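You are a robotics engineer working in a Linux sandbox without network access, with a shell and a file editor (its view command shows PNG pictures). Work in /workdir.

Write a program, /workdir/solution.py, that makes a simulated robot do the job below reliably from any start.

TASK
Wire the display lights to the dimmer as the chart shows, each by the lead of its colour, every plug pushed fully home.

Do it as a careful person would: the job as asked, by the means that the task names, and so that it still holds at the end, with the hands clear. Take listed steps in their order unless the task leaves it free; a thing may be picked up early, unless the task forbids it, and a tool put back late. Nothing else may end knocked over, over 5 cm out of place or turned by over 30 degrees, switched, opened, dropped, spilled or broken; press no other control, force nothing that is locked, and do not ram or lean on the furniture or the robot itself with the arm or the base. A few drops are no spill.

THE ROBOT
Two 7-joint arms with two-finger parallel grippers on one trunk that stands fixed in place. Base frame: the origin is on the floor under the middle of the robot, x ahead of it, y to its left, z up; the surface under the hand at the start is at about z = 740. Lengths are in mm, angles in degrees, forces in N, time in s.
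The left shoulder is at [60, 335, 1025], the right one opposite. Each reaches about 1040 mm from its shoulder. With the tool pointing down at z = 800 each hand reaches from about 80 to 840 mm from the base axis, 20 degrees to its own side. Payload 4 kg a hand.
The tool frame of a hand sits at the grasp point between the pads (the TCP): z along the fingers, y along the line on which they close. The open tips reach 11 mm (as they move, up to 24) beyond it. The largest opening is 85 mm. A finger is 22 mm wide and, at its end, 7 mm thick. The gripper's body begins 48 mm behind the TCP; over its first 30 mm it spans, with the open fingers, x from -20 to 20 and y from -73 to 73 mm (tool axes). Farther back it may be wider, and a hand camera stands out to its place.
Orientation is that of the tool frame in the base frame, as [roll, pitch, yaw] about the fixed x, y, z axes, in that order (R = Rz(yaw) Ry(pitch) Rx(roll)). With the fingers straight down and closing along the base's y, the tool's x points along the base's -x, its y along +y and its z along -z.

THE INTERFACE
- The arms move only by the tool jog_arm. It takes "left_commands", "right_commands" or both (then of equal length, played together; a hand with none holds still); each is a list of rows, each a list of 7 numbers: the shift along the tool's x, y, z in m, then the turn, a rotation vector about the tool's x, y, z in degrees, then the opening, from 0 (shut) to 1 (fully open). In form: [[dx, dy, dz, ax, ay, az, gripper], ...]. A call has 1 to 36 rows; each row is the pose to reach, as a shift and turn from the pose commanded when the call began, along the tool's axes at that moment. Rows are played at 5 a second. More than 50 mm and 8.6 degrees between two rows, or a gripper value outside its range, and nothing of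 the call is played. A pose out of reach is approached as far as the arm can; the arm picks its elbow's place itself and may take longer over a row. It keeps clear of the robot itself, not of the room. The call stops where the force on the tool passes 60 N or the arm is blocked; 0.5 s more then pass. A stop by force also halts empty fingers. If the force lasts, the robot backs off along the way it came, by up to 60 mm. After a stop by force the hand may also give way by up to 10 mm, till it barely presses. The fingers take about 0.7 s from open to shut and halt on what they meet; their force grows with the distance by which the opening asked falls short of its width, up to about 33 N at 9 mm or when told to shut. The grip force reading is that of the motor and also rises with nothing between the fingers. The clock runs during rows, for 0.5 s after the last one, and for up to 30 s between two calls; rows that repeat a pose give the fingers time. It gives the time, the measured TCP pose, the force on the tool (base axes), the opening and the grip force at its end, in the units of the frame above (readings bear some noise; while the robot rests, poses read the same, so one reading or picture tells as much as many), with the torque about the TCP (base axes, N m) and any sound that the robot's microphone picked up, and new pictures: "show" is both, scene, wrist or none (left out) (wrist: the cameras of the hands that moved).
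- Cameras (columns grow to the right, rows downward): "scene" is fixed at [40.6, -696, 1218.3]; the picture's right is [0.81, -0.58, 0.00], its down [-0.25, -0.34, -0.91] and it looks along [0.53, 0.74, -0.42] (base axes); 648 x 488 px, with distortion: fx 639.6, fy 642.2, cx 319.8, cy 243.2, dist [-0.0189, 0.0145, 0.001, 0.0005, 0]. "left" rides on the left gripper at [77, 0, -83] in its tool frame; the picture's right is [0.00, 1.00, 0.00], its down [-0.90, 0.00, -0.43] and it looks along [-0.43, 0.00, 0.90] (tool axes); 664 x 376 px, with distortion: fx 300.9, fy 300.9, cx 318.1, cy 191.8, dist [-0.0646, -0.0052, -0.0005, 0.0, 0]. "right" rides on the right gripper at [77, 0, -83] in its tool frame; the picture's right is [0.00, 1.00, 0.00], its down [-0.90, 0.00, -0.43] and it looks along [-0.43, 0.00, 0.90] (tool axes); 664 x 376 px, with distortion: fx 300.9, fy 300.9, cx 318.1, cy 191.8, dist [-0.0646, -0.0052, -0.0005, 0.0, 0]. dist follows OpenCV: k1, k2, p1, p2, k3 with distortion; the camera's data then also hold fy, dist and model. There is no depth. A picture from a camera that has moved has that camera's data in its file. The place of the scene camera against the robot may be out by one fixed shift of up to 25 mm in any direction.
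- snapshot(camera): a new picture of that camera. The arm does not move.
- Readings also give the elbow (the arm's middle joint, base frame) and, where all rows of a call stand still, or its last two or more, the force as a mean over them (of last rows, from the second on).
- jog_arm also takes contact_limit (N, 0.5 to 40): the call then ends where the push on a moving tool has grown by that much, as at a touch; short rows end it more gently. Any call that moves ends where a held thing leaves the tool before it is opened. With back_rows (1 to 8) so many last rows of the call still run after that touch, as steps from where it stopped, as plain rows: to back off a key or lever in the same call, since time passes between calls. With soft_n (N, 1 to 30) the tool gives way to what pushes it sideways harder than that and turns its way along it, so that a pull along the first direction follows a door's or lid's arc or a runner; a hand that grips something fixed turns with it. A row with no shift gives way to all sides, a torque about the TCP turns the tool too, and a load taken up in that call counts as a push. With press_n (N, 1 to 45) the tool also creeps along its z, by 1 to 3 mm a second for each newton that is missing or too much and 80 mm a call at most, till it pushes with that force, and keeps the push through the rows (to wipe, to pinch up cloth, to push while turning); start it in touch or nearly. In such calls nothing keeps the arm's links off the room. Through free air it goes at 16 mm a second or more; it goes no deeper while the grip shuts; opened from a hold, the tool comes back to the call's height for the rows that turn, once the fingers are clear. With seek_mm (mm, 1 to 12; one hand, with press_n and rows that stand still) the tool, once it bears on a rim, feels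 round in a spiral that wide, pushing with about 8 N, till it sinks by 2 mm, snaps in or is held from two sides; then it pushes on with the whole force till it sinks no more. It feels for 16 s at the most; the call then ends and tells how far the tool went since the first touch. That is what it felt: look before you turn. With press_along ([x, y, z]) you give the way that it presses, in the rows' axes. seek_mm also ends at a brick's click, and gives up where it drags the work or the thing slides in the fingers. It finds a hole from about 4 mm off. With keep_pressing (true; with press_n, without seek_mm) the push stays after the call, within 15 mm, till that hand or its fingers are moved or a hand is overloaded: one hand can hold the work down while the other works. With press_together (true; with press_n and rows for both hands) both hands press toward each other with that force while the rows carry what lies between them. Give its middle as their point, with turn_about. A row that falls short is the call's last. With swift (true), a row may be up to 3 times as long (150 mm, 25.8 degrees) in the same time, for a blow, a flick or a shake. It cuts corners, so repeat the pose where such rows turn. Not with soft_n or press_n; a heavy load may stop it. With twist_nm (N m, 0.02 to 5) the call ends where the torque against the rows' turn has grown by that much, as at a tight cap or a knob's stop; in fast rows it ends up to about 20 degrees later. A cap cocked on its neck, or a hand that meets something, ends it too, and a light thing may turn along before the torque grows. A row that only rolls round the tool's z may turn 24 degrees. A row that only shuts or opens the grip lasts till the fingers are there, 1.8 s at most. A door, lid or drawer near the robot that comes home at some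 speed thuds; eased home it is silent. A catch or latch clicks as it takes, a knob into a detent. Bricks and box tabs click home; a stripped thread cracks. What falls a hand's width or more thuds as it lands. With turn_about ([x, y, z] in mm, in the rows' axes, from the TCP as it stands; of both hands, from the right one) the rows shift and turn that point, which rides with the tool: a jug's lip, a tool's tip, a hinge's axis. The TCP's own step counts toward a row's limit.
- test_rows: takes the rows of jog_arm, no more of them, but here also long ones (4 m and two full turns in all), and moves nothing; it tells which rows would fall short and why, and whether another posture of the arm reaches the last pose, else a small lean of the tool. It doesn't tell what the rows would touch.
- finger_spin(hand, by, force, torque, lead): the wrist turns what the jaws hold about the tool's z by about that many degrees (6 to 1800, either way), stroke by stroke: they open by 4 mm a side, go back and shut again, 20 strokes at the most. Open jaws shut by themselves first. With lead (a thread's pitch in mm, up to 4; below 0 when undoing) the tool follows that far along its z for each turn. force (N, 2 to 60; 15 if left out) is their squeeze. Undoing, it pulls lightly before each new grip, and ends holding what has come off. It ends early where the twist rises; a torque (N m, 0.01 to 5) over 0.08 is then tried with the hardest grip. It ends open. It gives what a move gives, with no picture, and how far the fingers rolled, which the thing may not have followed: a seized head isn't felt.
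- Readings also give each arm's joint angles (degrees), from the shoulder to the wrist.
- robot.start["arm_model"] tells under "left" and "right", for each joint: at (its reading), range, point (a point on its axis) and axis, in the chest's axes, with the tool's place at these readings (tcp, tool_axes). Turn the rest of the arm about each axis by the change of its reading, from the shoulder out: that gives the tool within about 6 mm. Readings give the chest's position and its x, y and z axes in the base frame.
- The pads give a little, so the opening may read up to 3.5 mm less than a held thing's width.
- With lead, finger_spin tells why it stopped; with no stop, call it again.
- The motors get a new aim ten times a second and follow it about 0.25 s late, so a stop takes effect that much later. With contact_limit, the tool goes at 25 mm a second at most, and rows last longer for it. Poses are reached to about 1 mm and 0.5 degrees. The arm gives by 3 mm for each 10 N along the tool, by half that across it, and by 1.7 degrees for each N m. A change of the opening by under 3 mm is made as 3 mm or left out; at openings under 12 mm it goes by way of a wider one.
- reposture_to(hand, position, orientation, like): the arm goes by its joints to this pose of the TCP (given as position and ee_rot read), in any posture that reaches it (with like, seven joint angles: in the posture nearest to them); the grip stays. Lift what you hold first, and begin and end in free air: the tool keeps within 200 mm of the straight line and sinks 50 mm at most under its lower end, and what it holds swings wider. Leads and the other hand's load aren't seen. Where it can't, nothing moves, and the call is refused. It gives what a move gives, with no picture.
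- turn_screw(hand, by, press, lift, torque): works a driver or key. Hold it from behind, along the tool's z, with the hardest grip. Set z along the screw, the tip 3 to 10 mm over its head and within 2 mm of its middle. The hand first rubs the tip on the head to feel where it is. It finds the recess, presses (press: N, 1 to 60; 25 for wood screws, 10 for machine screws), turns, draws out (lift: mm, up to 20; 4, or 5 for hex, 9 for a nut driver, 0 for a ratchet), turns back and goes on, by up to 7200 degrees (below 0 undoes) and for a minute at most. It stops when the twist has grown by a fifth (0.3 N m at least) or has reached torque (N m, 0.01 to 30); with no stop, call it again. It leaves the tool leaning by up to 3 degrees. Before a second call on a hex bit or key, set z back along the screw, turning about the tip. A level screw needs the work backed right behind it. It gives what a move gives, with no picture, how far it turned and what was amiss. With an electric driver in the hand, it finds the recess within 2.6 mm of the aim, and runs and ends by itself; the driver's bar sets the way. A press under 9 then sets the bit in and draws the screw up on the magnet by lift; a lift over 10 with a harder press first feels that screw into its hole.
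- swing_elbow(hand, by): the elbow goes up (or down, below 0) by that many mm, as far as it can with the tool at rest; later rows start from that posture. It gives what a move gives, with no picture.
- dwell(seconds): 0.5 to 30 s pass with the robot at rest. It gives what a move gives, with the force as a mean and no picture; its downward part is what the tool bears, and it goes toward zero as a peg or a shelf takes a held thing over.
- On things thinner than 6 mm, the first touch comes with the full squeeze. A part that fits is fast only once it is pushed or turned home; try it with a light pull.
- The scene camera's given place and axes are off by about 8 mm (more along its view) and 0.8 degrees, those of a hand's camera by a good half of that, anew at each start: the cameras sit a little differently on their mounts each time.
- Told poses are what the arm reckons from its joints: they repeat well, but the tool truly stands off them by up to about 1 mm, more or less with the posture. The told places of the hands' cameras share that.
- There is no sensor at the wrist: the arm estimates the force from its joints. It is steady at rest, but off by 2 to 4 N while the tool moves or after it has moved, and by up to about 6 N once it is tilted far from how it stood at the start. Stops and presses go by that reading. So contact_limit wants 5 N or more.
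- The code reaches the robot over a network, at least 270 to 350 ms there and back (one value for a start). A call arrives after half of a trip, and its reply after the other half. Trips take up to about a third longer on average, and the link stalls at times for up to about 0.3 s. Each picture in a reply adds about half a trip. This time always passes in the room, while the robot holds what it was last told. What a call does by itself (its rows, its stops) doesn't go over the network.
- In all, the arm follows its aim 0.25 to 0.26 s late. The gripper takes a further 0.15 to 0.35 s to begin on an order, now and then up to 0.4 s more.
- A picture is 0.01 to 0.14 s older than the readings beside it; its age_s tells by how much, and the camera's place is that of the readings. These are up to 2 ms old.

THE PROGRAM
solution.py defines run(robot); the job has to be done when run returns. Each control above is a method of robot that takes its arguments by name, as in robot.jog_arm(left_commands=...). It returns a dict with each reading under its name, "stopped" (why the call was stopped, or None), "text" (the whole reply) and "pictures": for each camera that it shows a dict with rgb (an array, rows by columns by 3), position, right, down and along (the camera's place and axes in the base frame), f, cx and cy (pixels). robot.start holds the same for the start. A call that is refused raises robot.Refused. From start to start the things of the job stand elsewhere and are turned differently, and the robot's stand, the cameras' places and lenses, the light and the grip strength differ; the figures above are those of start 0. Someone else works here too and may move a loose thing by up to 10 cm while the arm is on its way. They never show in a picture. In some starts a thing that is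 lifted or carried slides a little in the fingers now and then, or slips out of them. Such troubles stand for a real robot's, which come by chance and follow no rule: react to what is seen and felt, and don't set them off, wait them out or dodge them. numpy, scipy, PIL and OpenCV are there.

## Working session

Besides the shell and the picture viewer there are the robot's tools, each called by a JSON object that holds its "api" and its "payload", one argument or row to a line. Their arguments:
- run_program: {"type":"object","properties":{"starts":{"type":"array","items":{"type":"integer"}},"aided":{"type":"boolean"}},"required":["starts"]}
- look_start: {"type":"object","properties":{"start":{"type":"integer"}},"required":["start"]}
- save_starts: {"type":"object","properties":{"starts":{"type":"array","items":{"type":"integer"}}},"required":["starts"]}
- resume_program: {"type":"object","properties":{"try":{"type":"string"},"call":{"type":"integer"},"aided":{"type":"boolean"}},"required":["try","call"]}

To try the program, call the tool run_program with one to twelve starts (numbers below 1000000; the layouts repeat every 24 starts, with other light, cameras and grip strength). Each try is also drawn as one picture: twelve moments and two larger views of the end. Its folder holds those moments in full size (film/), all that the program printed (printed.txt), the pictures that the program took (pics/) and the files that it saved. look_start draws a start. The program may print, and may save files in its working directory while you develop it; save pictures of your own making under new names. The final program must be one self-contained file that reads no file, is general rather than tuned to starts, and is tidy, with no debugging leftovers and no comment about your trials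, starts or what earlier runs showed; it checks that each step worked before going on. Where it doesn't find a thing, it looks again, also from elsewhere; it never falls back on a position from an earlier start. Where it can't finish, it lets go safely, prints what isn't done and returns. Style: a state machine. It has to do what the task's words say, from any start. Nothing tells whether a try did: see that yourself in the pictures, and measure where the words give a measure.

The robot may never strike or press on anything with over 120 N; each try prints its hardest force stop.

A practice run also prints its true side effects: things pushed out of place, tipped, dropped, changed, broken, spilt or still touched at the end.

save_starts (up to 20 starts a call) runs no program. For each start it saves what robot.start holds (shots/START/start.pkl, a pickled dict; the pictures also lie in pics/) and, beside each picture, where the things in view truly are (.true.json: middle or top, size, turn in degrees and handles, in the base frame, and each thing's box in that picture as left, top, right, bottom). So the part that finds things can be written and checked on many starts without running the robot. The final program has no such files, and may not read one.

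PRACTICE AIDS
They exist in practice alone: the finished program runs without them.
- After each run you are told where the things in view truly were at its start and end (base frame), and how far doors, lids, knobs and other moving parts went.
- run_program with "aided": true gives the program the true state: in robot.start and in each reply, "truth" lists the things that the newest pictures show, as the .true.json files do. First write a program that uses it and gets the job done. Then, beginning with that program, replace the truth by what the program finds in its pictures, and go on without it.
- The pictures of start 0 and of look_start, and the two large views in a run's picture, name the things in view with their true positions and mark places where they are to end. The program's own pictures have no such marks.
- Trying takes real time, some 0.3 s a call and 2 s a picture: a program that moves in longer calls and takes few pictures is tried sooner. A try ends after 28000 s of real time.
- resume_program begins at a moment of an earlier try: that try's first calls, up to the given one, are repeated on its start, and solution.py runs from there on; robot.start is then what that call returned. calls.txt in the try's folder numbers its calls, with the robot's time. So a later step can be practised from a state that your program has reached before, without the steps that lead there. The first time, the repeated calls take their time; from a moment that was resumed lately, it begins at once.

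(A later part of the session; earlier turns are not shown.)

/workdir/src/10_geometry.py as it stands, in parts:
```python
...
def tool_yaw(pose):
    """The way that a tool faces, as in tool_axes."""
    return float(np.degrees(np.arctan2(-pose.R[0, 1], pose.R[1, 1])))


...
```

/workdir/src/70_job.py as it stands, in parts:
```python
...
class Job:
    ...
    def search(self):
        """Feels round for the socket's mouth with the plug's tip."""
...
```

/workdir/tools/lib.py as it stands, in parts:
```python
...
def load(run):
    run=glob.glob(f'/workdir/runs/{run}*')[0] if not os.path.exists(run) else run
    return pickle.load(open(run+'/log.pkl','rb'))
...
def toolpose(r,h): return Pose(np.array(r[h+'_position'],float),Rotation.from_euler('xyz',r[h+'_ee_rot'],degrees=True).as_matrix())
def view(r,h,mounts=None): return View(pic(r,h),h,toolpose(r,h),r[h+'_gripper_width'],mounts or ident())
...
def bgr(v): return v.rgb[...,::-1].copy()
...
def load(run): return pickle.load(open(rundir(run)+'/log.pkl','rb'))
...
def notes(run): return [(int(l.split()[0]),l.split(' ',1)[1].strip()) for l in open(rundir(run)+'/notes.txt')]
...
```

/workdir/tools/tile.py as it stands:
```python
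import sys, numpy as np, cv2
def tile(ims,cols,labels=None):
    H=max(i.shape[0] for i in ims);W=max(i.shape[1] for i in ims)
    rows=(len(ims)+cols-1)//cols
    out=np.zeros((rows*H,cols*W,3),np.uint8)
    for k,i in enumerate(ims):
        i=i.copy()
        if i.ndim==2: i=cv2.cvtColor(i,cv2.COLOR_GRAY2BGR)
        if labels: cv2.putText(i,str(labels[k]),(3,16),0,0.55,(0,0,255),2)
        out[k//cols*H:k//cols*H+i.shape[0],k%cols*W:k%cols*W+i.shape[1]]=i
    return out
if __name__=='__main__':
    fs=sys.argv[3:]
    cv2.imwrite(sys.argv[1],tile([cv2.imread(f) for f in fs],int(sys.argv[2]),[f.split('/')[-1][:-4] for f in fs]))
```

View /workdir/view/a.png

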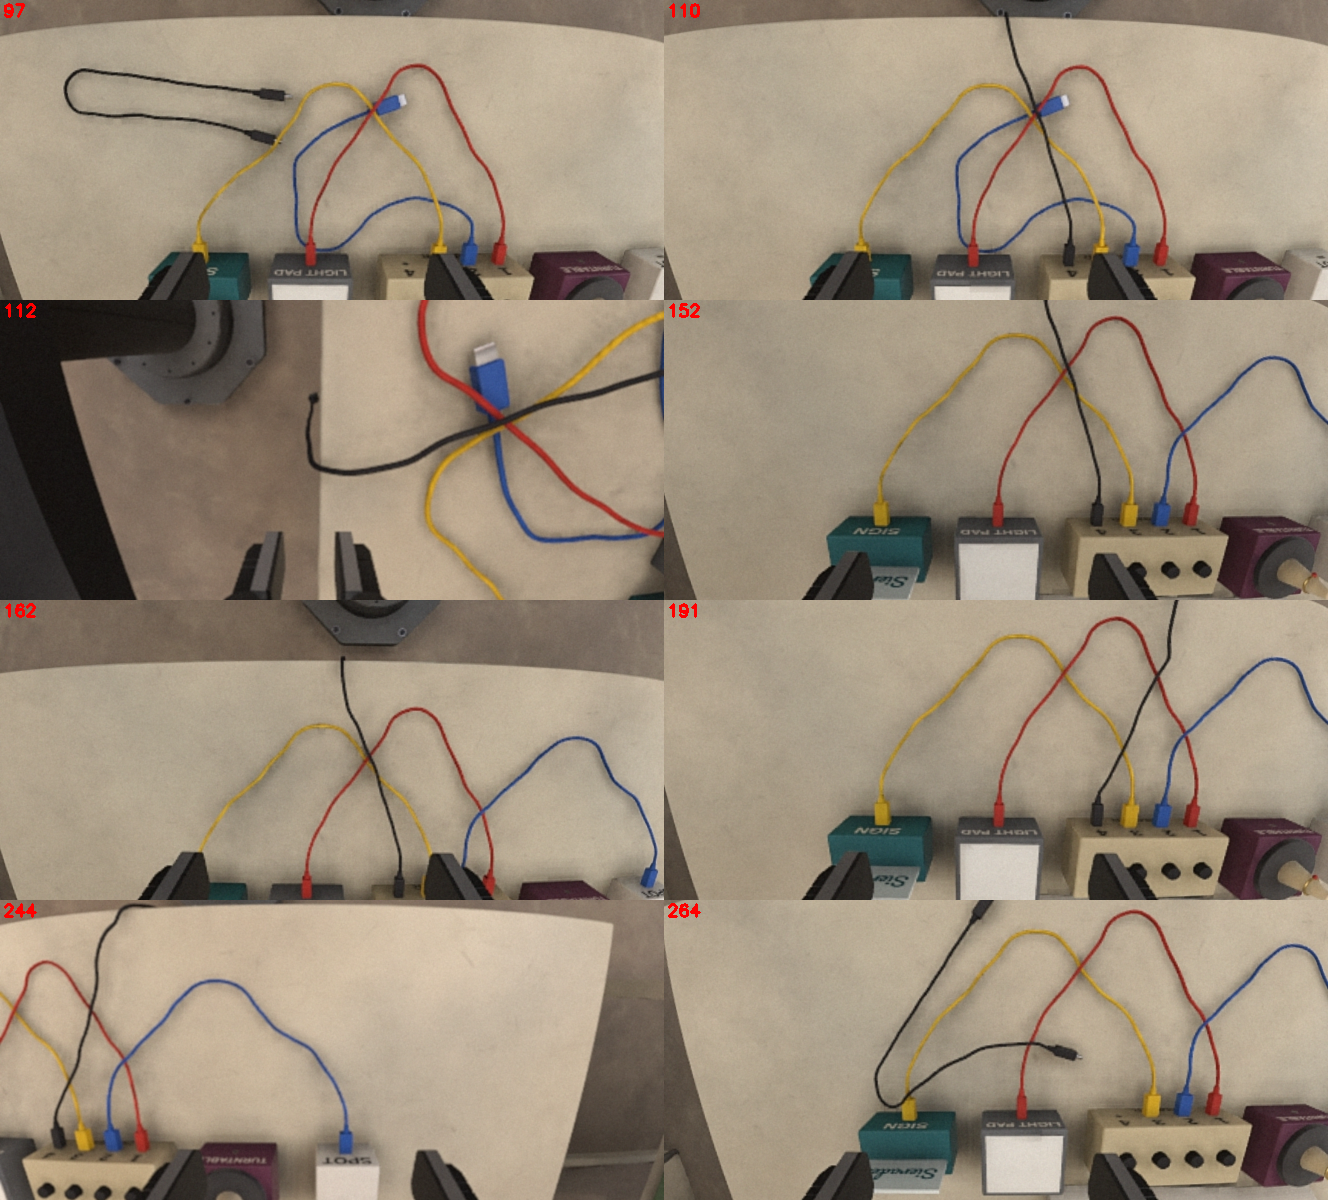

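```bash
cd /workdir && cat > tools/brief.py <<'E'
import sys,re,glob
for run in sys.argv[1:]:
    out=[];cur=''
    for l in open(f'/workdir/runs/{run}/notes.txt'):
        k,t=l.rstrip().split(' ',1); w=t.split()
        if w[0]=='move':
            m=re.match(r'move (\w)\w+ (\w{3})\w* \[\s*(\S+?)\.\s+(\S+?)\.\s*\] (\S+) arc (\S+) shift (\S+) lean (\S+) about (\S+) pin (\d+) trod (\d+) direct (\w)\w+ (\S+)',t).groups()
            cur+=' | ' if cur else '%s '%k
            cur+='%s %s %s,%s,%s'%m[:5]+(' arc%d'%float(m[5]) if float(m[5]) else ' s%d'%float(m[6]))+(' L%d'%float(m[7]) if float(m[7]) else '')+(' A' if float(m[8]) else '')+(' D' if m[11]=='T' else ' i')+m[12]
        elif w[0]=='seen' and w[1]=='0': cur+=' UNSEEN'
        elif w[0]=='grip':
            d=dict(zip(w[1::2],w[2::2])); cur+=' >'+('arc%d'%float(d['arc']) if float(d['arc']) else 's%d'%float(d['shift']))+' p%s t%s %s h%s'%(d['pin'],d['trod'],d['direct'][0],d['short'])
        elif w[0]=='gripped': cur+=' w'+w[1]
        elif w[0] in('pushed','sought'): cur+=' %s gap%s%s'%(w[0][0].upper(),w[w.index('gap')+1],' SNAP' if 'snap' in t else ' off'+t[t.index('off [')+4:t.index(']')+1].replace('  ',' '))
        elif w[0]=='give': cur+=' GIVEUP'
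        elif w[0]=='lost': cur+=' LOST'
        elif w[0]=='lay': cur+=' lay'+('(snag)' if 'stopped' in t else '')
        elif w[0]=='place': cur+=t[5:].replace(' 746.','').replace('  ',' ').replace('.','')
        elif w[0]=='inspect':
            if w[2]=='False' and w[3]=='None': continue
            if w[3]=='None' or abs(float(w[3])+0.8)>1.2: cur+=' INSP %s %s %s'%tuple(w[1:])
        elif w[0] in('haul','tangled','freed'): cur+=' '+t.upper()
        elif w[0]=='STATE' and w[1] in('survey','finish') and cur:
            if not re.search(r'^[^|]* D\S+ >s-[49] p\d+ t\d+ T h\S+ w\S+ P gap\S+ SNAP$',cur): out.append(cur)
            cur=''
    print('==',run); print('\n'.join(out))
E
python tools/brief.py $(ls runs | grep ^013 | grep -v 'start1$')
```

```text
== 013_start0
60 l bla 356,-79,94 s-4 D-60 >s12 p0 t12 F h-0.7 w11.9 lay [399 -60] 92
97 r blu 441,6,107 s-14 i319 >s-18 p0 t15 F h-0.2 w15.8 lay [ 359 -140 ] 57
134 r blu 397,-66,144 arc60 i319 >arc60 p0 t0 F h-0.2 w3.2 lay [ 319 -100 ] 46
146 r blu 404,-101,124 arc84 i319 >arc64 p6 t65 F h2.1 w3.2 lay [ 319 -140 ] 70
158 r blu 371,3,117 s4 i319 >s4 p0 t0 F h0.5 w16.6 lay [339 40] 32
169 l blu 349,76,89 s-4 D319 >s-4 p0 t0 T h0.5 w15.8 P gap3.3 off[-3.3 0.5 1.4] P gap-5.3 SNAP
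== 013_start10
60 l yel 588,11,32 s-4 L20 D-20 >s-4 p0 t52 T h-0.1 w15.9 P gap8.3 off[-8.3 -0.2 0.8] S gap-1.5 off[1.5 0.8 3.1] lay [ 449 -120 ] 0
80 r yel 461,-120,-8 s-4 D-20 >s-9 p0 t0 T h0.6 w15.9 P gap2.7 off[-2.7 0.2 -0.2] P gap-6.3 SNAP
94 l red 471,-148,-116 s-4 D60 >s-4 p0 t111 T h-0.5 w11.9 P gap5.3 off[-5.3 0.7 0.6] P gap-1.7 SNAP
109 l red 497,-112,-111 s-4 i-180 >s-9 p0 t1 F h-0.2 w11.9 lay [449 -80] -55
133 l bla 356,-192,-110 s-4 L10 D-60 | l bla 359,-177,66 s-4 L10 D-60 >s-4 p0 t167 T h5.9 GIVEUP
141 r bla 358,-181,75 s-4 D-60 >s-4 p0 t142 T h6.6 GIVEUP
147 r bla 280,-188,-104 s-4 D-60 UNSEEN GIVEUP
151 l bla 371,-239,103 arc60 i-60 >arc60 p0 t0 F h0.8 w3.2 lay [ 408 -180 ] 99
== 013_start11
34 l yel 574,104,46 s-4 D-20 >s-4 p0 t0 T h-0.3 w16.0 P gap3.7 off[-3.7 -0.5 1.2] P gap-1.9 SNAP
88 l blu 600,32,-10 arc36 i20 >arc36 p0 t0 F h-0.6 w2.5 lay [540  0] 16
99 l blu 513,-35,-56 s-4 D20 >s-4 p0 t0 T h-0.6 w16.0 P gap5.9 off[-5.9 -0.1 1.7] P gap-4.9 SNAP
126 l bla 407,-25,103 s-4 D-60 | r bla 407,-27,105 s-4 D-60 >s-4 p0 t3 T h0.8 w12.0 P gap0.4 SNAP
== 013_start2
47 l yel 480,231,-99 s-4 L20 D-320 >s-4 p0 t0 T h0.2 w16.0 P gap9.3 off[-9.3 -0.3 1. ] S gap-0.9 SNAP
63 l yel 499,146,62 s-4 D-20 >s-4 p0 t0 T h-0.2 w16.0 P gap3.4 off[-3.4 0.2 1.4] P gap-0.1 off[ 0.1 -0.2 0.3] S gap-0.6 off[0.6 0.2 3.6] lay [399 50] 0
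123 l red 380,183,-41 s-9 D60 | r red 375,191,127 s-14 i60 | r red 377,186,-42 s-4 D60 GIVEUP
132 l red 379,183,-40 s-4 D60 >s4 p6 t186 F h9.1 GIVEUP
138 r red 380,183,-42 s-9 D60 >s12 p4 t162 F h8.6 GIVEUP
144 r red 304,270,-43 arc114 i60 >arc114 p0 t0 F h0.5 w1.2 GIVEUP
152 l red 320,249,-54 arc90 i60 >arc70 p0 t1 F h1.7 w1.2 GIVEUP
160 l red 368,218,-63 arc36 i60 >arc36 p0 t38 F h0.8 w2.8 lay [359 330] -88
 INSP blue True None >s-4 p0 t0 T h-0.2 w0.0 GIVEUP
== 013_start21
73 l yel 632,14,-124 s-4 i-320 >s-4 p0 t0 F h-0.4 w16.0 lay [589 -1] 12
85 r yel 582,-43,-65 s-9 D-320 >s-9 p2 t101 T h0.7 w17.2 lay(snag) [ 489 -121 ] -66
96 r yel 570,-57,-81 s-4 D-320 >s12 p0 t85 F h0.6 w16.0 lay [ 529 -141 ] -52
107 r yel 535,-139,-72 s-4 D-320 >s-4 p0 t0 T h0.2 w16.0 P gap4.0 off[-4.  0.  0.9] P gap1.2 off[-1.2 -0.1 1.9] S gap5.1 off[-5.1 -0.2 -0.4] lay [ 609 -421 ] 0
141 l yel 654,-23,59 arc36 i-20 >arc36 p0 t0 F h-0.4 w2.4 lay [ 509 -181 ] 55
152 r yel 525,-190,1 s-4 D-20 >s-9 p0 t18 T h-0.1 w16.4 P gap6.5 off[-6.5 0.3 -0.7] P gap-8.9 off[ 8.9  1.5 -10.3] S gap-8.9 off[ 8.9 -5.3 -2.8] lay [ 609 -121 ] 0
200 l red 466,25,-110 s-4 i-180 >s-4 p0 t0 F h-0.3 w12.0 lay [549 59] -61
== 013_start3
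62 l yel 672,170,-29 s-14 i-320 >s-14 p0 t10 F h15.5 GIVEUP
68 r blu 603,119,124 s-4 L20 D20 | r blu 635,66,114 arc60 i20 >arc60 p0 t0 F h3.4 w0.0 GIVEUP
106 l bla 513,47,59 s18 i-60 | l bla 514,46,57 s-4 D-60 >s-4 p0 t62 T h1.9 w11.9 P gap0.3 SNAP
133 l yel 525,252,96 arc282 i-320 >arc282 p0 t31 F h1.0 w2.4 lay [470 220] 71
 INSP yellow True None >s-4 p0 t0 T h-0.0 w0.0 GIVEUP
172 l yel 562,264,98 s12 i-20 | l yel 556,265,107 s4 A i-20 >s4 p0 t9 F h-0.3 w11.9 lay [529 40] 109
 INSP black True 14.4 >s-4 p0 t0 T h0.2 w11.9 P gap7.5 off[-7.5 -0.4 0.2]
== 013_start4
60 l yel 503,68,76 s-4 D-20 >s4 p0 t0 F h0.7 w15.9 lay [519 -51] 73
110 r red 504,8,-175 s-4 D-180 | r red 504,6,-31 s-9 D-180 | r red 528,2,-44 s12 i-180 GIVEUP
118 l red 528,2,-49 s12 i60 | l red 471,23,-30 arc36 i60 >arc36 p0 t0 F h-0.5 w2.9 lay [419 -51] 60
130 r red 467,-17,10 s-4 D-180 >s-4 p5 t110 T h-0.2 w11.9 lay(snag) [ 539 -191 ] 0
155 r red 527,-182,-23 s-4 D-180 >s-4 p6 t70 T h0.2 w11.9 lay(snag) [ 539 -231 ] -8
 INSP black True 13.2 INSP black True 0.6 >s-4 p0 t0 T h-0.6 w11.9 P gap7.5 off[-7.5 -0.7 -0.2]
 INSP black True 0.6
== 013_start5
60 l yel 492,58,-122 s-4 i-320 >s12 p0 t9 F h0.5 w16.0 lay [450 30] -70
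84 l bla 316,-70,90 s-4 D180 UNSEEN GIVEUP
88 r yel 475,-6,83 s-4 D-320 | l yel 474,-9,-106 s-9 i-320 >s-4 p0 t0 F h0.5 w16.0 lay [410 -10] -58
141 l bla 474,126,64 s-4 D180 >s4 p0 t142 F h0.7 w12.1 lay [410 150] 63
== 013_start6
73 l yel 598,58,22 arc72 i-20 >arc52 p16 t108 F h1.7 w2.3 lay [549 70] 22
110 r bla 495,-163,111 s-4 i180 >s-4 p0 t0 F h0.4 w12.1 lay [ 469 -210 ] 21
134 r blu 563,-92,110 arc60 i320 >arc40 p0 t0 F h-0.2 w3.2 lay [ 509 -150 ] 60
145 r blu 476,-138,106 s-4 i320 >s-4 p0 t0 F h0.1 w16.0 lay [469 -70] 57
 INSP black True 7.9 INSP red True 14.8 >s-4 p0 t0 T h-0.1 w12.1 P gap7.0 off[-7.  0.5 -0.4]
 INSP red True 15.9 >s-4 p0 t0 T h-0.9 w12.1 P gap8.5 off[-8.5 0.2 0. ]
== 013_start7
47 r bla 621,-29,107 s-4 D-60 >s12 p0 t20 F h0.1 w12.0 lay [609 20] 105
123 r red 510,33,-29 s-4 D-180 | r red 468,54,-31 arc48 i-180 >arc48 p0 t10 F h1.8 w2.7 lay [469 140] -31
== 013_start9
74 l bla 546,-17,85 arc60 i-60 >arc60 p0 t0 F h-0.0 w3.2 lay [549 -90] 85
98 l red 544,56,-30 s18 i60 | l red 490,99,-43 arc66 i60 >arc76 p0 t25 F h4.2 w0.0 GIVEUP
108 l red 544,56,-32 s18 i60 >s18 p17 t234 F h6.1 GIVEUP
114 l red 487,140,-54 arc102 i60 >arc102 p0 t4 F h0.6 w2.9 lay [510 210] -83
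138 l red 521,64,-39 s-18 i-180 >s-18 p1 t121 F h-0.2 w2.5 GIVEUP
146 r yel 549,81,-67 s-9 D-320 >s-9 p0 t84 T h0.5 w15.8 lay(snag) [469 -50] -66
158 r red 521,-6,-76 s-4 D-180 | r red 510,31,-71 arc36 i-180 >arc36 p0 t0 F h3.7 w0.0 GIVEUP
```

```bash
cd /workdir && cat > tools/dump.py <<'E'
from lib import *
run,h=sys.argv[1:3]; L=load(run); N=notes(run)
for i in range(int(sys.argv[3]),int(sys.argv[4])+1):
    r=L[i]; p=toolpose(r,h); st=[t for k,t in N if k<i and t.startswith('STATE')][-1][6:]
    print(i,st,round(r['time']),p.p.round(1),'yaw %.0f'%tool_yaw(p),'w',r[h+'_gripper_width'],'F',r[h+'_force'],r.get('heard') or '',(r.get('stopped') or '')[15:75])
E
python tools/dump.py 013_start1 left 184 191; python tools/dump.py 013_start4 left 122 130;  python tools/dump.py 013_start2 left 70 86; cat > /tmp/a.py <<'E'
exec(open('/workdir/tools/lib.py').read())
ims=[];lab=[]
for r,i,h in (('1',182,'left'),('1',191,'left'),('4',120,'left'),('4',130,'left'),('4',130,'right'),('4',155,'right')):
    L=load('013_start'+r); ims.append(bgr(view(L[i],h))); lab.append(r+' '+str(i))
cv2.imwrite('view/a.png',tile(ims,2,lab))
E
python /tmp/a.py
```

```text
184 grip 613 [ 451.7 -115.7  767.7] yaw -158 w 16.3 F [-1.0, 1.0, 3.9]  
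185 grip 615 [ 451.2 -116.5  767.8] yaw -158 w 2.3 F [0.5, -1.3, 3.1]  
186 lift 619 [ 483.4 -102.8  797.8] yaw -158 w 2.3 F [-1.6, 0.7, -2.1]  
187 lay_down 626 [486.   49.  798.8] yaw -130 w 2.3 F [3.3, -3.1, -4.1]  5 (left hand): the force on the tool changed by as much as w
188 lay_down 629 [486.4  49.2 769.6] yaw -130 w 2.3 F [3.7, -5.0, -0.2]  
189 release 632 [488.3  48.  770.6] yaw -130 w 16.3 F [-1.7, 1.9, -2.5]  
190 release 635 [507.5  14.4 923.6] yaw -131 w 17.5 F [8.5, -7.5, -16.9]  6 (left hand): the force on the tool passed its limit at 65 
191 survey 640 [ 579.1  200.8 1024.2] yaw 0 w 84.7 F [0.1, -0.7, -1.4]  
122 grip 420 [471.5  22.8 788.6] yaw -30 w 15.9 F [1.4, 0.9, -0.2]  
123 grip 422 [471.2  22.8 765.1] yaw -30 w 15.9 F [0.5, 0.3, -0.1]  
124 grip 424 [471.2  22.8 765.2] yaw -30 w 2.9 F [0.5, 0.3, -0.1]  
125 lift 428 [440.9  40.1 796.9] yaw -30 w 2.9 F [1.3, 1.3, -0.1]  
126 lay_down 432 [427.5 -25.5 797.2] yaw 23 w 2.9 F [5.0, 3.0, -0.7]  8 (left hand): the force on the tool changed by as much as w
127 lay_down 434 [427.6 -24.9 766.5] yaw 23 w 2.9 F [6.4, 3.6, 0.8]  
128 release 437 [429.6 -24.7 767.1] yaw 23 w 16.8 F [4.1, 1.4, -0.2]  
129 release 440 [477.9  -8.5 940.8] yaw 24 w 16.8 F [10.5, 0.7, -8.8]  6 (left hand): the arm was blocked; the commanded pose is no
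130 survey 443 [ 579.1  148.1 1018.2] yaw -1 w 85.3 F [2.1, 0.9, -0.7]  
70 carry 255 [448.9  30.2 845.1] yaw 0 w 16.0 F [0.2, 0.1, 1.3]  
71 align 258 [523.9  29.6 789.3] yaw -0 w 16.0 F [-1.0, -0.1, 0.0]  
72 align 259 [523.9  29.5 789.3] yaw -0 w 16.0 F [-1.0, -0.1, 1.1]  
73 push 263 [537.9  30.1 790.8] yaw -0 w 16.0 F [-4.6, 0.3, 2.1]  15 (left hand): the force on the tool changed by as much as 
74 push 267 [541.4  29.7 789.7] yaw -0 w 16.0 F [-5.9, 1.9, 2.6]  15 (left hand): the force on the tool changed by as much as 
75 search 268 [525.4  30.7 788.6] yaw -0 w 16.0 F [1.5, 0.3, -0.2]  
76 search 271 [535.   29.3 789.5] yaw 0 w 16.0 F [-1.4, -1.2, 0.1]  8 (left hand): the force on the tool changed by as much as w
77 search 285 [541.9  30.1 793. ] yaw -0 w 16.0 F [-3.5, 2.1, 1.3]  4 (left hand): it sank and bears again, or is held from two 
78 withdraw 288 [513.   30.4 792.7] yaw -0 w 16.0 F [0.4, 0.5, -0.5]  
79 withdraw 292 [448.5  30.1 843.9] yaw 0 w 16.0 F [1.0, -2.0, 1.0]  
80 lay_down 296 [395.7  49.5 844. ] yaw 0 w 16.0 F [1.3, -0.5, 0.6]  
81 lay_down 300 [394.9  49.4 765.7] yaw 0 w 16.0 F [-1.2, -0.7, 1.1]  
82 release 302 [395.   49.6 765.9] yaw 0 w 25.6 F [-0.6, -0.2, 0.9]  
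83 release 304 [394.6  49.9 965.2] yaw -0 w 25.6 F [-0.5, 0.2, -0.5]  
84 survey 307 [ 427.1  219.  1016. ] yaw 0 w 85.2 F [0.6, 0.4, 0.6]  
85 approach 310 [ 330.5  440.  1030.4] yaw -0 w 85.2 F [1.2, -0.3, -0.1]  
86 approach 314 [ 330.6  440.  1030.4] yaw -0 w 85.2 F [-1.6, 0.4, -0.3]  
```

View /workdir/view/a.png

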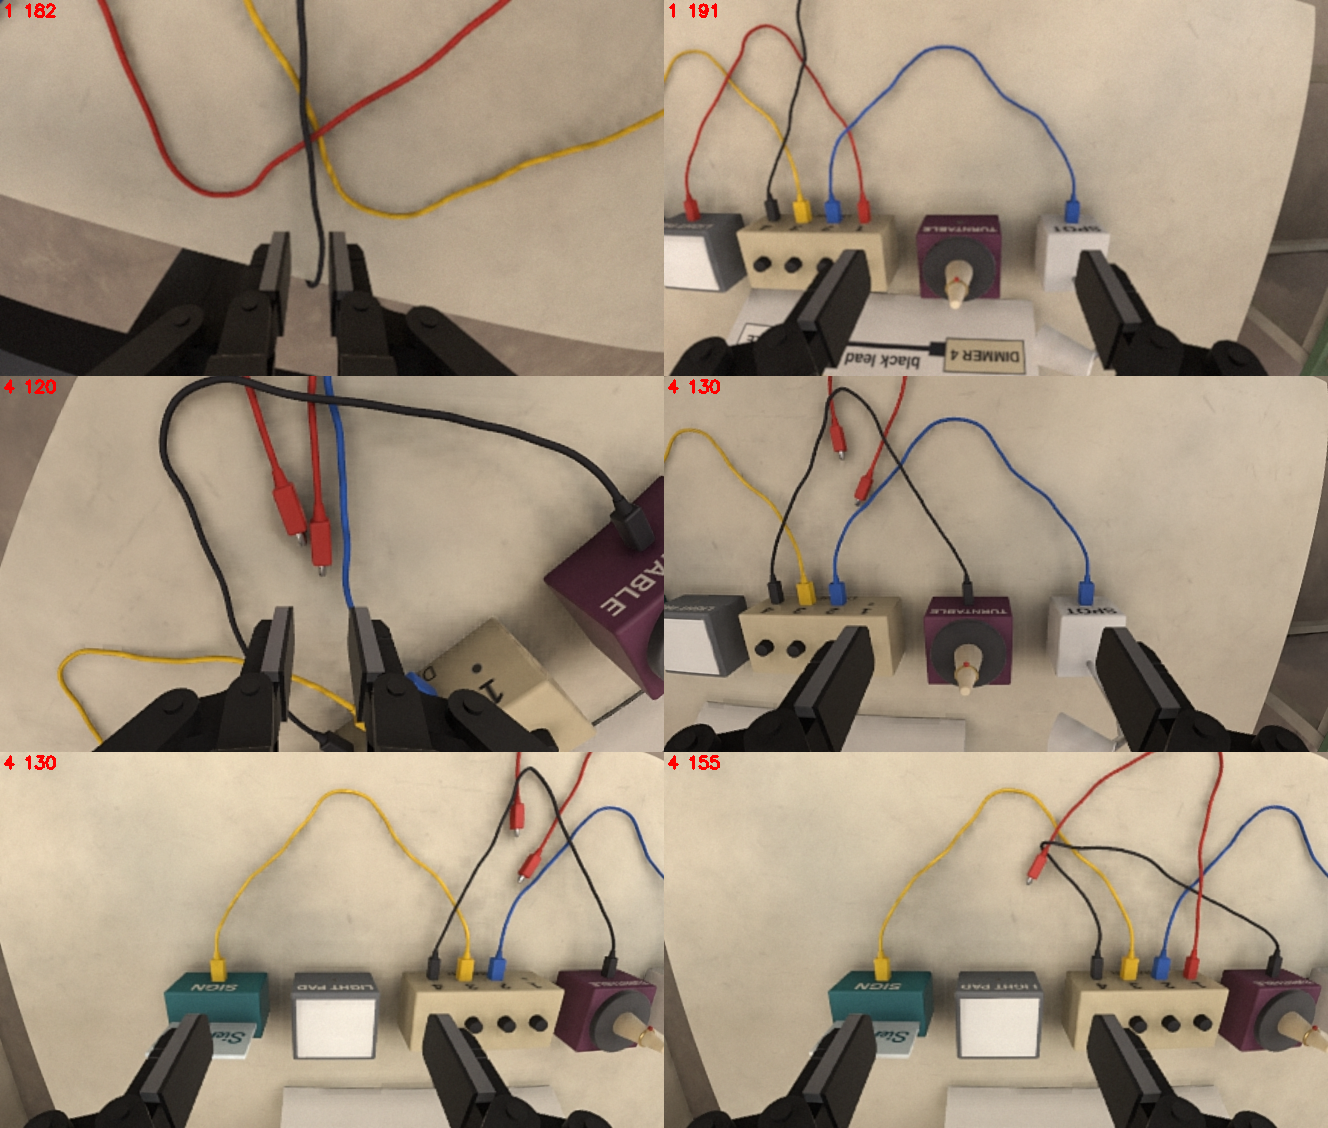

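```bash
cd /workdir && wc -l src/*.py && cat src/10_geometry.py src/20_pictures.py
```

```text
  147 src/10_geometry.py
  113 src/20_pictures.py
  168 src/30_row.py
   76 src/35_chart.py
  209 src/40_plugs.py
  137 src/50_planning.py
  105 src/60_arms.py
  452 src/70_job.py
 1407 total
import itertools
from collections import Counter
from dataclasses import dataclass, field, replace
from functools import cached_property, lru_cache

import cv2
import numpy as np
from scipy import ndimage
from scipy.optimize import least_squares, linear_sum_assignment
from scipy.spatial.transform import Rotation

# ---------------------------------------------------------------------------
# Geometry. Lengths are in mm, angles in degrees, forces in N.
# ---------------------------------------------------------------------------

HANDS = ("left", "right")
SIDE = {"left": 1.0, "right": -1.0}
OTHER = {"left": "right", "right": "left"}
UP = np.array([0.0, 0.0, 1.0])
TABLE = 740.0
FULL_OPENING = 85.0
SHOULDER = np.array([60.0, 335.0, 1025.0])
WRIST_BEHIND_TCP = 309.0
REACH = (270.0, 715.0)              # from shoulder to wrist, well short of the arm's ends
WRIST_MIDDLE, WRIST_RANGE = 45.0, 150.0     # the wrist turns this far to both sides of an inward heading
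CAMERA_AT = np.array([77.0, 0.0, -83.0])


def turn(axis, angle):
    cos, sin = np.cos(np.radians(angle)), np.sin(np.radians(angle))
    return np.roll([[1.0, 0.0, 0.0], [0.0, cos, -sin], [0.0, sin, cos]], "xyz".index(axis), (0, 1))


def wrap(angle):
    return (angle + 180.0) % 360.0 - 180.0


def heading(yaw):
    return turn("z", yaw)[:, 0]


def lattice(*axes):
    """All combinations of these coordinates, one to a line."""
    return np.array(list(itertools.product(*axes)), float)


def box(x, y, z):
    """The eight corners of a box, given its three ranges."""
    return lattice(x, y, z)


@dataclass(frozen=True)
class Pose:
    p: np.ndarray
    R: np.ndarray

    def __matmul__(self, other):
        return Pose(self.apply(other.p), self.R @ other.R)

    def apply(self, points):
        return np.asarray(points, float) @ self.R.T + self.p

    def local(self, points):
        return (np.asarray(points, float) - self.p) @ self.R

    def inverse(self):
        return Pose(-self.p @ self.R, self.R.T)

    def shifted(self, by):
        return Pose(self.p + by, self.R)

    def at_height(self, z):
        return self.shifted(UP * (z - self.p[2]))

    def nudged(self, step):
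        """This pose after a shift and a turn, both in its own axes."""
        return self @ Pose(np.array(step[:3], float), Rotation.from_rotvec(step[3:], degrees=True).as_matrix())

    def step_to(self, other):
        change = self.inverse() @ other
        return np.r_[change.p, Rotation.from_matrix(change.R).as_rotvec(degrees=True)]

    @property
    def yaw(self):
        return float(np.degrees(np.arctan2(self.R[1, 0], self.R[0, 0])))


def level_pose(position, yaw):
    return Pose(np.array(position, float), turn("z", yaw))


def tool_axes(yaw, lean=0.0):
    """Fingers down and the camera behind, facing along yaw; lean swings the tips ahead."""
    return turn("z", yaw) @ turn("y", 180.0 - lean)


def tool_yaw(pose):
    """The way that a tool faces, as in tool_axes."""
    return float(np.degrees(np.arctan2(-pose.R[0, 1], pose.R[1, 1])))


def camera_over(position, yaw, lean):
    """The tool's pose that puts its camera at this position."""
    axes = tool_axes(yaw, lean)
    return Pose(np.array(position, float) - axes @ CAMERA_AT, axes)


def shoulder_to_wrist(hand, pose):
    return pose.apply([0.0, 0.0, -WRIST_BEHIND_TCP]) - SHOULDER * [1.0, SIDE[hand], 1.0]


def facing(hand, pose):
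    """The tool's yaw, counted the way round that this hand's wrist turns to it."""
    middle = -SIDE[hand] * WRIST_MIDDLE
    return middle + wrap(tool_yaw(pose) - middle)


def in_reach(hand, pose, spare=0.0):
    """Whether the arm reaches this pose, with so many mm and degrees to spare."""
    return (REACH[0] + spare <= np.linalg.norm(shoulder_to_wrist(hand, pose)) <= REACH[1] - spare
            and abs(facing(hand, pose) + SIDE[hand] * WRIST_MIDDLE) <= WRIST_RANGE - spare)


def within_reach(hand, pose):
    """The nearest pose at the same height that the arm reaches with ease."""
    arm = shoulder_to_wrist(hand, pose)
    flat = np.hypot(arm[0], arm[1])
    least, most = np.sqrt(np.maximum(np.square(REACH) - arm[2] ** 2, 1.0))
    return pose.shifted(arm * [1.0, 1.0, 0.0] * (np.clip(flat, least + 1.0, most - 1.0) / flat - 1.0))


def tip_reach(opening):
    """How far the finger tips stand beyond the TCP; they swing on links 57 mm long."""
    return float(np.sqrt(57.1 ** 2 - (opening / 2 - 5.5) ** 2) - 32.7)


@lru_cache(maxsize=None)
def finger_parts(opening):
    """The convex parts of both fingers, as corner points in the tool's axes."""
    pad, tip = opening / 2, tip_reach(opening)
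    knuckle = box((-14, 14), (pad + 8, pad + 32), (tip - 58, tip - 47))
    parts = [box((-11, 11), (pad, pad + 7), (tip - 38, tip)),
             box((-8, 8), (pad + 7, pad + 14), (tip - 47, tip - 11)),
             np.r_[box((-14, 14), (pad + 2, pad + 16), (tip - 47, tip - 38)), knuckle],
             np.r_[box((-20, 20), (pad + 1, pad + 14), (tip - 56, tip - 45)), knuckle,
                   box((-20, 20), (6, 62 + opening / 8), (-85, -65))]]
    return [part * [1, side, 1] for side in (1, -1) for part in parts]


# ---------------------------------------------------------------------------
# Pictures
# ---------------------------------------------------------------------------

class View:
    """One picture of a hand's camera, with the place from which it was taken."""

    def __init__(self, picture, hand, tool, opening, mounts):
        self.rgb = np.asarray(picture["rgb"])
        self.hand, self.tool, self.opening, self.mounts = hand, tool, opening, mounts
        axes = np.array([picture["right"], picture["down"], picture["along"]], float).T
        self.told = Pose(np.array(picture["position"], float), Rotation.from_matrix(axes).as_matrix())
        self.focal = np.array([picture["f"], picture.get("fy", picture["f"])], float)
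        self.centre = np.array([picture["cx"], picture["cy"]], float)
        self.distortion = np.array(picture.get("dist", np.zeros(5)), float)

    @property
    def pose(self):
        """The camera's place, corrected by what is known of its mount."""
        return self.told @ self.mounts[self.hand]

    def project(self, points, pose=None):
        local = (pose or self.pose).local(points)
        depth = np.maximum(local[..., 2], 1e-3)
        x, y = np.clip(local[..., 0] / depth, -1.5, 1.5), np.clip(local[..., 1] / depth, -1.0, 1.0)
        k1, k2, p1, p2, k3 = self.distortion
        r2 = x * x + y * y
        gain = 1 + r2 * (k1 + r2 * (k2 + r2 * k3))
        bent = np.stack([x * gain + 2 * p1 * x * y + p2 * (r2 + 2 * x * x),
                         y * gain + p1 * (r2 + 2 * y * y) + 2 * p2 * x * y], -1)
        return bent * self.focal + self.centre

    def on_plane(self, pixels, origin, normal):
        """Where the rays through these pixels meet a plane."""
        pixels = np.asarray(pixels, float)
        matrix = np.array([[self.focal[0], 0, self.centre[0]], [0, self.focal[1], self.centre[1]], [0, 0, 1]])
        flat = cv2.undistortPoints(pixels.reshape(-1, 1, 2), matrix, self.distortion).reshape(-1, 2)
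        pose = self.pose
        rays = np.c_[flat, np.ones(len(flat))] @ pose.R.T
        points = pose.p + rays * (((origin - pose.p) @ normal) / (rays @ normal))[:, None]
        return points.reshape(pixels.shape[:-1] + (3,))

    @property
    def table_points(self):
        """For each pixel, where its ray meets the plane of the table."""
        pixels = np.moveaxis(np.mgrid[:self.rgb.shape[0], :self.rgb.shape[1]][::-1], 0, -1)
        return self.on_plane(pixels, UP * TABLE, UP)

    def sample(self, image, points):
        """An image of this view, read off at a grid of points in space; zero outside it."""
        pixels = self.project(points).astype(np.float32)
        return cv2.remap(image, pixels[..., 0], pixels[..., 1], cv2.INTER_LINEAR)

    def covered_by(self, parts, margin=0):
        """The pixels that these convex parts cover."""
        mask = np.zeros(self.rgb.shape[:2], np.uint8)
        for part in parts:
            if self.pose.local(part)[:, 2].min() > 10:
                cv2.fillConvexPoly(mask, cv2.convexHull(np.round(self.project(part)).astype(np.int32)), 1)
        return cv2.dilate(mask, disc(margin)) > 0

    def unhidden(self, margin):
        """One where the picture shows the room, zero at its rim and on the fingers."""
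        mask = ~self.covered_by([self.tool.apply(part) for part in finger_parts(self.opening)], margin)
        mask[:2] = mask[-2:] = mask[:, :2] = mask[:, -2:] = False
        return mask.astype(np.float32)

    @cached_property
    def balanced(self):
        """The picture, scaled so that the pale table top reads one in each channel."""
        image = cv2.GaussianBlur(self.rgb.astype(np.float32), (0, 0), 0.6)
        pixels = image[:260:3, ::3].reshape(-1, 3)
        light = pixels.sum(1)
        low, high = np.percentile(light, [55, 92])
        return image / np.median(pixels[(light >= low) & (light <= high)], 0)

    @cached_property
    def grey(self):
        return self.balanced.mean(2)

    @cached_property
    def colours(self):
        """For each colour of lead, how much of each pixel it covers."""
        red, green, blue = np.moveaxis(self.balanced + 0.02, 2, 0)
        tints = {"red": (red - green) / (red + green), "blue": (blue - red) / (blue + red),
                 "yellow": (green - blue) / (green + blue)}
        shares = {colour: np.clip((tint - 0.05) / 0.34, 0, 1) for colour, tint in tints.items()}
        shares["red"] *= np.clip(1 - 2 * shares["yellow"], 0, 1)
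        bright = self.balanced.max(2)
        ground = cv2.morphologyEx(cv2.blur(bright, (3, 3)), cv2.MORPH_CLOSE, np.ones((51, 51), np.uint8))
        shares["black"] = np.clip((0.72 - bright / (ground + 0.01)) / 0.38, 0, 1) * np.clip(1.3 - 2 * np.max([*shares.values()], 0), 0, 1)
        return shares


def disc(radius):
    return cv2.getStructuringElement(cv2.MORPH_ELLIPSE, (2 * int(radius) + 1,) * 2)


def grid(frame, xs, ys, zs):
    """Points along two of a frame's axes; the third is given as one number."""
    return frame.apply(np.stack(np.meshgrid(xs, ys, zs, indexing="ij"), -1).squeeze())


def peak_offset(before, at, after):
    return 0.5 * (before - after) / min(before - 2 * at + after, -1e-9)


def peak(profile):
    """Where a profile is highest, to a fraction of a step."""
    k = 1 + int(np.argmax(profile[1:-1]))
    return k + float(np.clip(peak_offset(*profile[k - 1:k + 2]), -1, 1))
```

```bash
cd /workdir && cat src/40_plugs.py
```

```text
# ---------------------------------------------------------------------------
# Plugs and cords. A plug's frame sits in the middle of its body, with x
# toward its tip and z up.
# ---------------------------------------------------------------------------

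PLUG_WIDTH = {"round": 12.0, "flat": 16.0}
PLUG_HEIGHT = 12.0
PLUG_FRONT, PLUG_TIP, PLUG_REAR = 13.5, 23.0, -13.0
CORD_WIDTH = 4.5
CORD_START = 36.0                   # from a plug's middle to the nearest place where the fingers can take its cord
LEAD_LENGTH = 540.0                 # between the middles of its plugs


def plug_parts(width):
    """A plug's body and the stiff part of its cord, as corner points."""
    return [box((PLUG_REAR, PLUG_FRONT), (-width / 2, width / 2), (-6, 6)), box((-25, PLUG_REAR), (-4, 4), (-4, 4))]


def weighted(*groups):
    """Probes: points and their weights, from groups of points that share a weight among them."""
    return (np.concatenate([points for _, points in groups]),
            np.concatenate([np.full(len(points), weight / len(points)) for weight, points in groups]))


def plug_probes(width, heights):
    """Probes on and around a plug, at which its colour sums to about one on a true plug."""
    edge, rear, front = width / 2 - 0.8, PLUG_REAR + 0.8, PLUG_FRONT - 0.8
    return weighted((0.4, lattice(np.linspace(rear, front - 3, 7), (-edge, edge), heights)),
                    (0.1, lattice((rear,), (-edge, edge), heights)),
                    (0.15, lattice((front,), np.linspace(-edge, edge, 4), heights[-1:])),
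                    (0.15, lattice((-9, -3, 3, 9), (0,), heights[-1:])),
                    (0.2, lattice((-16, -19, -22, -26, -30), (0,), (-1,))),
                    (-0.4, lattice((-10, 0, 10), (-edge - 8, edge + 8), (0,))),
                    (-0.1, lattice((27, 30, 33), (0,), (-1,))),
                    (-0.1, lattice((-22,), (-8, 8), (0,))))


def cord_probes(rear, front):
    """The same for a straight piece of cord."""
    along = np.linspace(rear, front, 7)
    return weighted((1.1, lattice(along, (-1.3, 0, 1.3), (0,))), (-0.3, lattice(along, (-5.5, 5.5), (0,))))


def placed(points, places):
    """Points of a frame, set down at each of these places (x, y, z, yaw)."""
    cos, sin = np.cos(np.radians(places[:, 3:])), np.sin(np.radians(places[:, 3:]))
    x, y, z = points.T
    return places[:, None, :3] + np.stack([cos * x - sin * y, sin * x + cos * y, z + 0 * cos], -1)


def places_around(pose, steps):
    """Places (x, y, z, yaw) at these steps (ahead, left, up, turn) from a level pose."""
    return np.c_[pose.apply(steps[:, :3]), pose.yaw + steps[:, 3]]


def pose_at(place):
    return level_pose(place[:3], place[3])


def rate(view, image, probes, places):
    """The weighted sum of an image over the probes, set down at each of these places."""
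    points, weights = probes
    return np.concatenate([view.sample(image, placed(points, some)) @ weights
                           for some in np.array_split(places, len(places) // 8000 + 1)])


def fit(view, evidence, width, place):
    """The level plug near this place that fits the picture best, and how well."""
    probes, steps = plug_probes(width, (-5.2, 0, 5.2)), np.arange(-2, 3)
    moves = lattice(steps, steps, (0,), steps * 3.5)
    for size in (2.0, 1.0, 0.5, 0.25):
        places = place + size * moves
        scores = rate(view, evidence, probes, places)
        place = places[np.argmax(scores)]
    return pose_at(place), float(scores.max())


class Sight:
    """What one view shows of the leads on the table in front of the row."""

    def __init__(self, view, row, seated):
        self.view = view
        boxes = [row.apply(box((-1, 90), (along, along + 40), (0, 62))) for along in np.arange(-700.0, 700.0, 40.0)]
        shown = view.unhidden(3) * (row.local(view.table_points)[..., 0] < 0) * ~view.covered_by(boxes)
        self.shares = {colour: share * shown for colour, share in view.colours.items()}
        self.clutter = np.max([*self.shares.values()], 0)
        self.loose = ~view.covered_by([pose.apply(part) for pose in seated for part in plug_parts(16)], 3)

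    def plugs(self, colour, width):
        """The loose plugs of this colour, best first. Where another lead covers one, that counts half."""
        view = self.view
        reach = 1.2 * (view.pose.p[2] - TABLE)
        steps = np.arange(-reach, reach, 2.5)
        spots = grid(level_pose([*view.pose.p[:2], TABLE + PLUG_HEIGHT / 2], 0.0), steps, steps, 0.0)
        own = cv2.GaussianBlur(view.sample(self.shares[colour] * self.loose, spots), (0, 0), 1.8)
        own *= np.hypot(steps[:, None], steps) < reach
        seeds = spots[own > 0.33][np.argsort(-own[own > 0.33])[:1500]]
        if not len(seeds):
            return []
        places = np.c_[np.repeat(seeds, 18, 0), np.tile(np.arange(0.0, 360.0, 20.0), len(seeds))]
        evidence = np.maximum(self.shares[colour], 0.5 * self.clutter) * self.loose
        scores = rate(view, evidence, plug_probes(width, (0,)), places)
        found = []
        while len(found) < 12 and scores.max() > 0.45:
            best = places[np.argmax(scores)]
            scores[np.linalg.norm(places[:, :2] - best[:2], axis=1) < 11] = 0
            found += [Piece(colour, width, *fit(view, evidence, width, best + [0, 0, 0, about]), self)
                      for about in (0, 180)]
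        return distinct(plug for plug in found if plug.score > 0.6)

    def cord_near(self, piece):
        """The pieces of cord that this view shows at and near one that another view showed."""
        found = []
        for along in (0.0, -10.0, 10.0, -20.0, 20.0):
            steps = lattice((along,), np.arange(-22.0, 22.1, 0.5), (0,), np.arange(-40.0, 41.0, 4.0))
            places = places_around(piece.pose, steps)
            scores = rate(self.view, self.shares[piece.colour], cord_probes(-11, 11), places)
            best = np.argmax(scores - np.abs(steps[:, 1]) / 80)
            if scores[best] > 0.6 and piece.arc - along >= CORD_START:
                found.append(replace(piece, pose=pose_at(places[best]), sight=self, arc=piece.arc - along))
        return found


@dataclass(eq=False)
class Piece:
    """A plug, or a piece of cord with its x toward the plug that is to be fetched by it."""
    colour: str
    width: float
    pose: Pose
    score: float
    sight: Sight
    arc: float = 0.0                # along the cord to that plug

    XS, YS = np.arange(-40.0, 41.0), np.arange(-28.0, 29.0)

    @property
    def is_plug(self):
        return self.arc == 0

    @property
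    def height(self):
        return PLUG_HEIGHT if self.is_plug else CORD_WIDTH

    @cached_property
    def strays(self):
        """Two maps over XS and YS: of all that lies on, under or beside this piece, and of its bulky parts."""
        view, shares = self.sight.view, dict(self.sight.shares)
        own = [box((-60, -25 if self.is_plug else 60), (-5, 5), (-5 if self.is_plug else 0, 0))]
        if self.is_plug:
            own += plug_parts(self.width)
            tip = box((PLUG_FRONT, PLUG_TIP + 1), (-self.width / 2, self.width / 2), (-6, 3))
            shares["black"] = shares["black"] * ~view.covered_by([self.pose.apply(tip)], 1)
        shares[self.colour] = shares[self.colour] * ~view.covered_by(map(self.pose.apply, own), 2)
        taken = view.sample(np.max([*shares.values()], 0), grid(self.pose, self.XS, self.YS, 0.0)) > 0.55
        return [cv2.morphologyEx(taken.astype(np.uint8), cv2.MORPH_OPEN, shape) for shape in (disc(1), disc(4))]

    def stray_area(self, middle, half_length, half_width, bulky=False):
        return int(self.strays[bulky][np.abs(self.XS - middle) <= half_length][:, np.abs(self.YS) <= half_width].sum())


def distinct(plugs):
    """The best of these plugs, without those that overlap a better one."""
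    kept = []
    for plug in sorted(plugs, key=lambda plug: -plug.score):
        offsets = [np.abs(other.pose.local(plug.pose.p)) for other in kept]
        if not any(offset[0] < 24 and offset[1] < 10 for offset in offsets):
            kept.append(plug)
    return kept


def follow_cord(sights, plug, length):
    """The visible pieces of the cord that leaves a plug; it is followed under other leads too."""
    steps, probes = lattice((0,), np.arange(-3.0, 3.1, 0.75), (0,), np.arange(-48.0, 49.0, 6.0)), cord_probes(0, 15)
    pose, pieces, hidden = plug.pose.nudged([-24, 0, 0, 0, 0, 180]), [], 0
    for arc in np.arange(30.0, length, 6.0):
        sag = min(arc / 120, 1.0) * (plug.pose.p[2] - TABLE - CORD_WIDTH / 2)
        places = places_around(pose.at_height(plug.pose.p[2] - sag), steps)
        own = np.array([rate(sight.view, sight.shares[plug.colour], probes, places) for sight in sights])
        any_lead = np.max([rate(sight.view, sight.clutter, probes, places) for sight in sights], 0)
        best = np.argmax(own.max(0) + 0.3 * any_lead - np.abs(steps[:, 1]) / 25 - np.abs(steps[:, 3]) / 160)
        pose = pose_at(places[best]).nudged([6, 0, 0, 0, 0, 0])
        score = float(own[:, best].max())
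        hidden = 0 if score > 0.35 else hidden + 1
        if hidden > 5:
            break
        if score > 0.55 and arc >= CORD_START:
            lying = pose.nudged([0, 0, 0, 0, 0, 180]).at_height(TABLE + CORD_WIDTH / 2)
            pieces.append(replace(plug, width=CORD_WIDTH, pose=lying, sight=sights[np.argmax(own[:, best])], arc=float(arc)))
    return pieces


def far_end(sights, colour, seat):
    """The pieces of cord by which the other end of a lead that is home at one end can be fetched."""
    pieces = follow_cord(sights, Piece(colour, CORD_WIDTH, seat, 0.5, sights[0]), LEAD_LENGTH - CORD_START)
    return [replace(piece, pose=piece.pose.nudged([0, 0, 0, 0, 0, 180]), arc=LEAD_LENGTH - piece.arc)
            for piece in pieces[::-2] if piece.arc > 200]


def standing_out(view, colour, width, seat):
    """How far a plug of this colour stands out of its socket, judged by its rear edge; None if it isn't there."""
    offsets = np.arange(-18.0, 18.1, 0.25)
    across = np.linspace(-1, 1, 13) * (width / 2 - 0.7)
    strip = view.sample(view.colours[colour], grid(seat, PLUG_REAR + offsets, across, -PLUG_HEIGHT / 2))
    profile = strip[:, np.abs(across) > 3.3].mean(1)
    rise = ndimage.gaussian_filter1d(profile, 4.0, order=1)
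    edge = offsets[0] + 0.25 * peak(rise * (offsets < 6))
    return -float(edge) if profile[(offsets > edge + 2) & (offsets < edge + 14)].mean() > 0.45 else None
```

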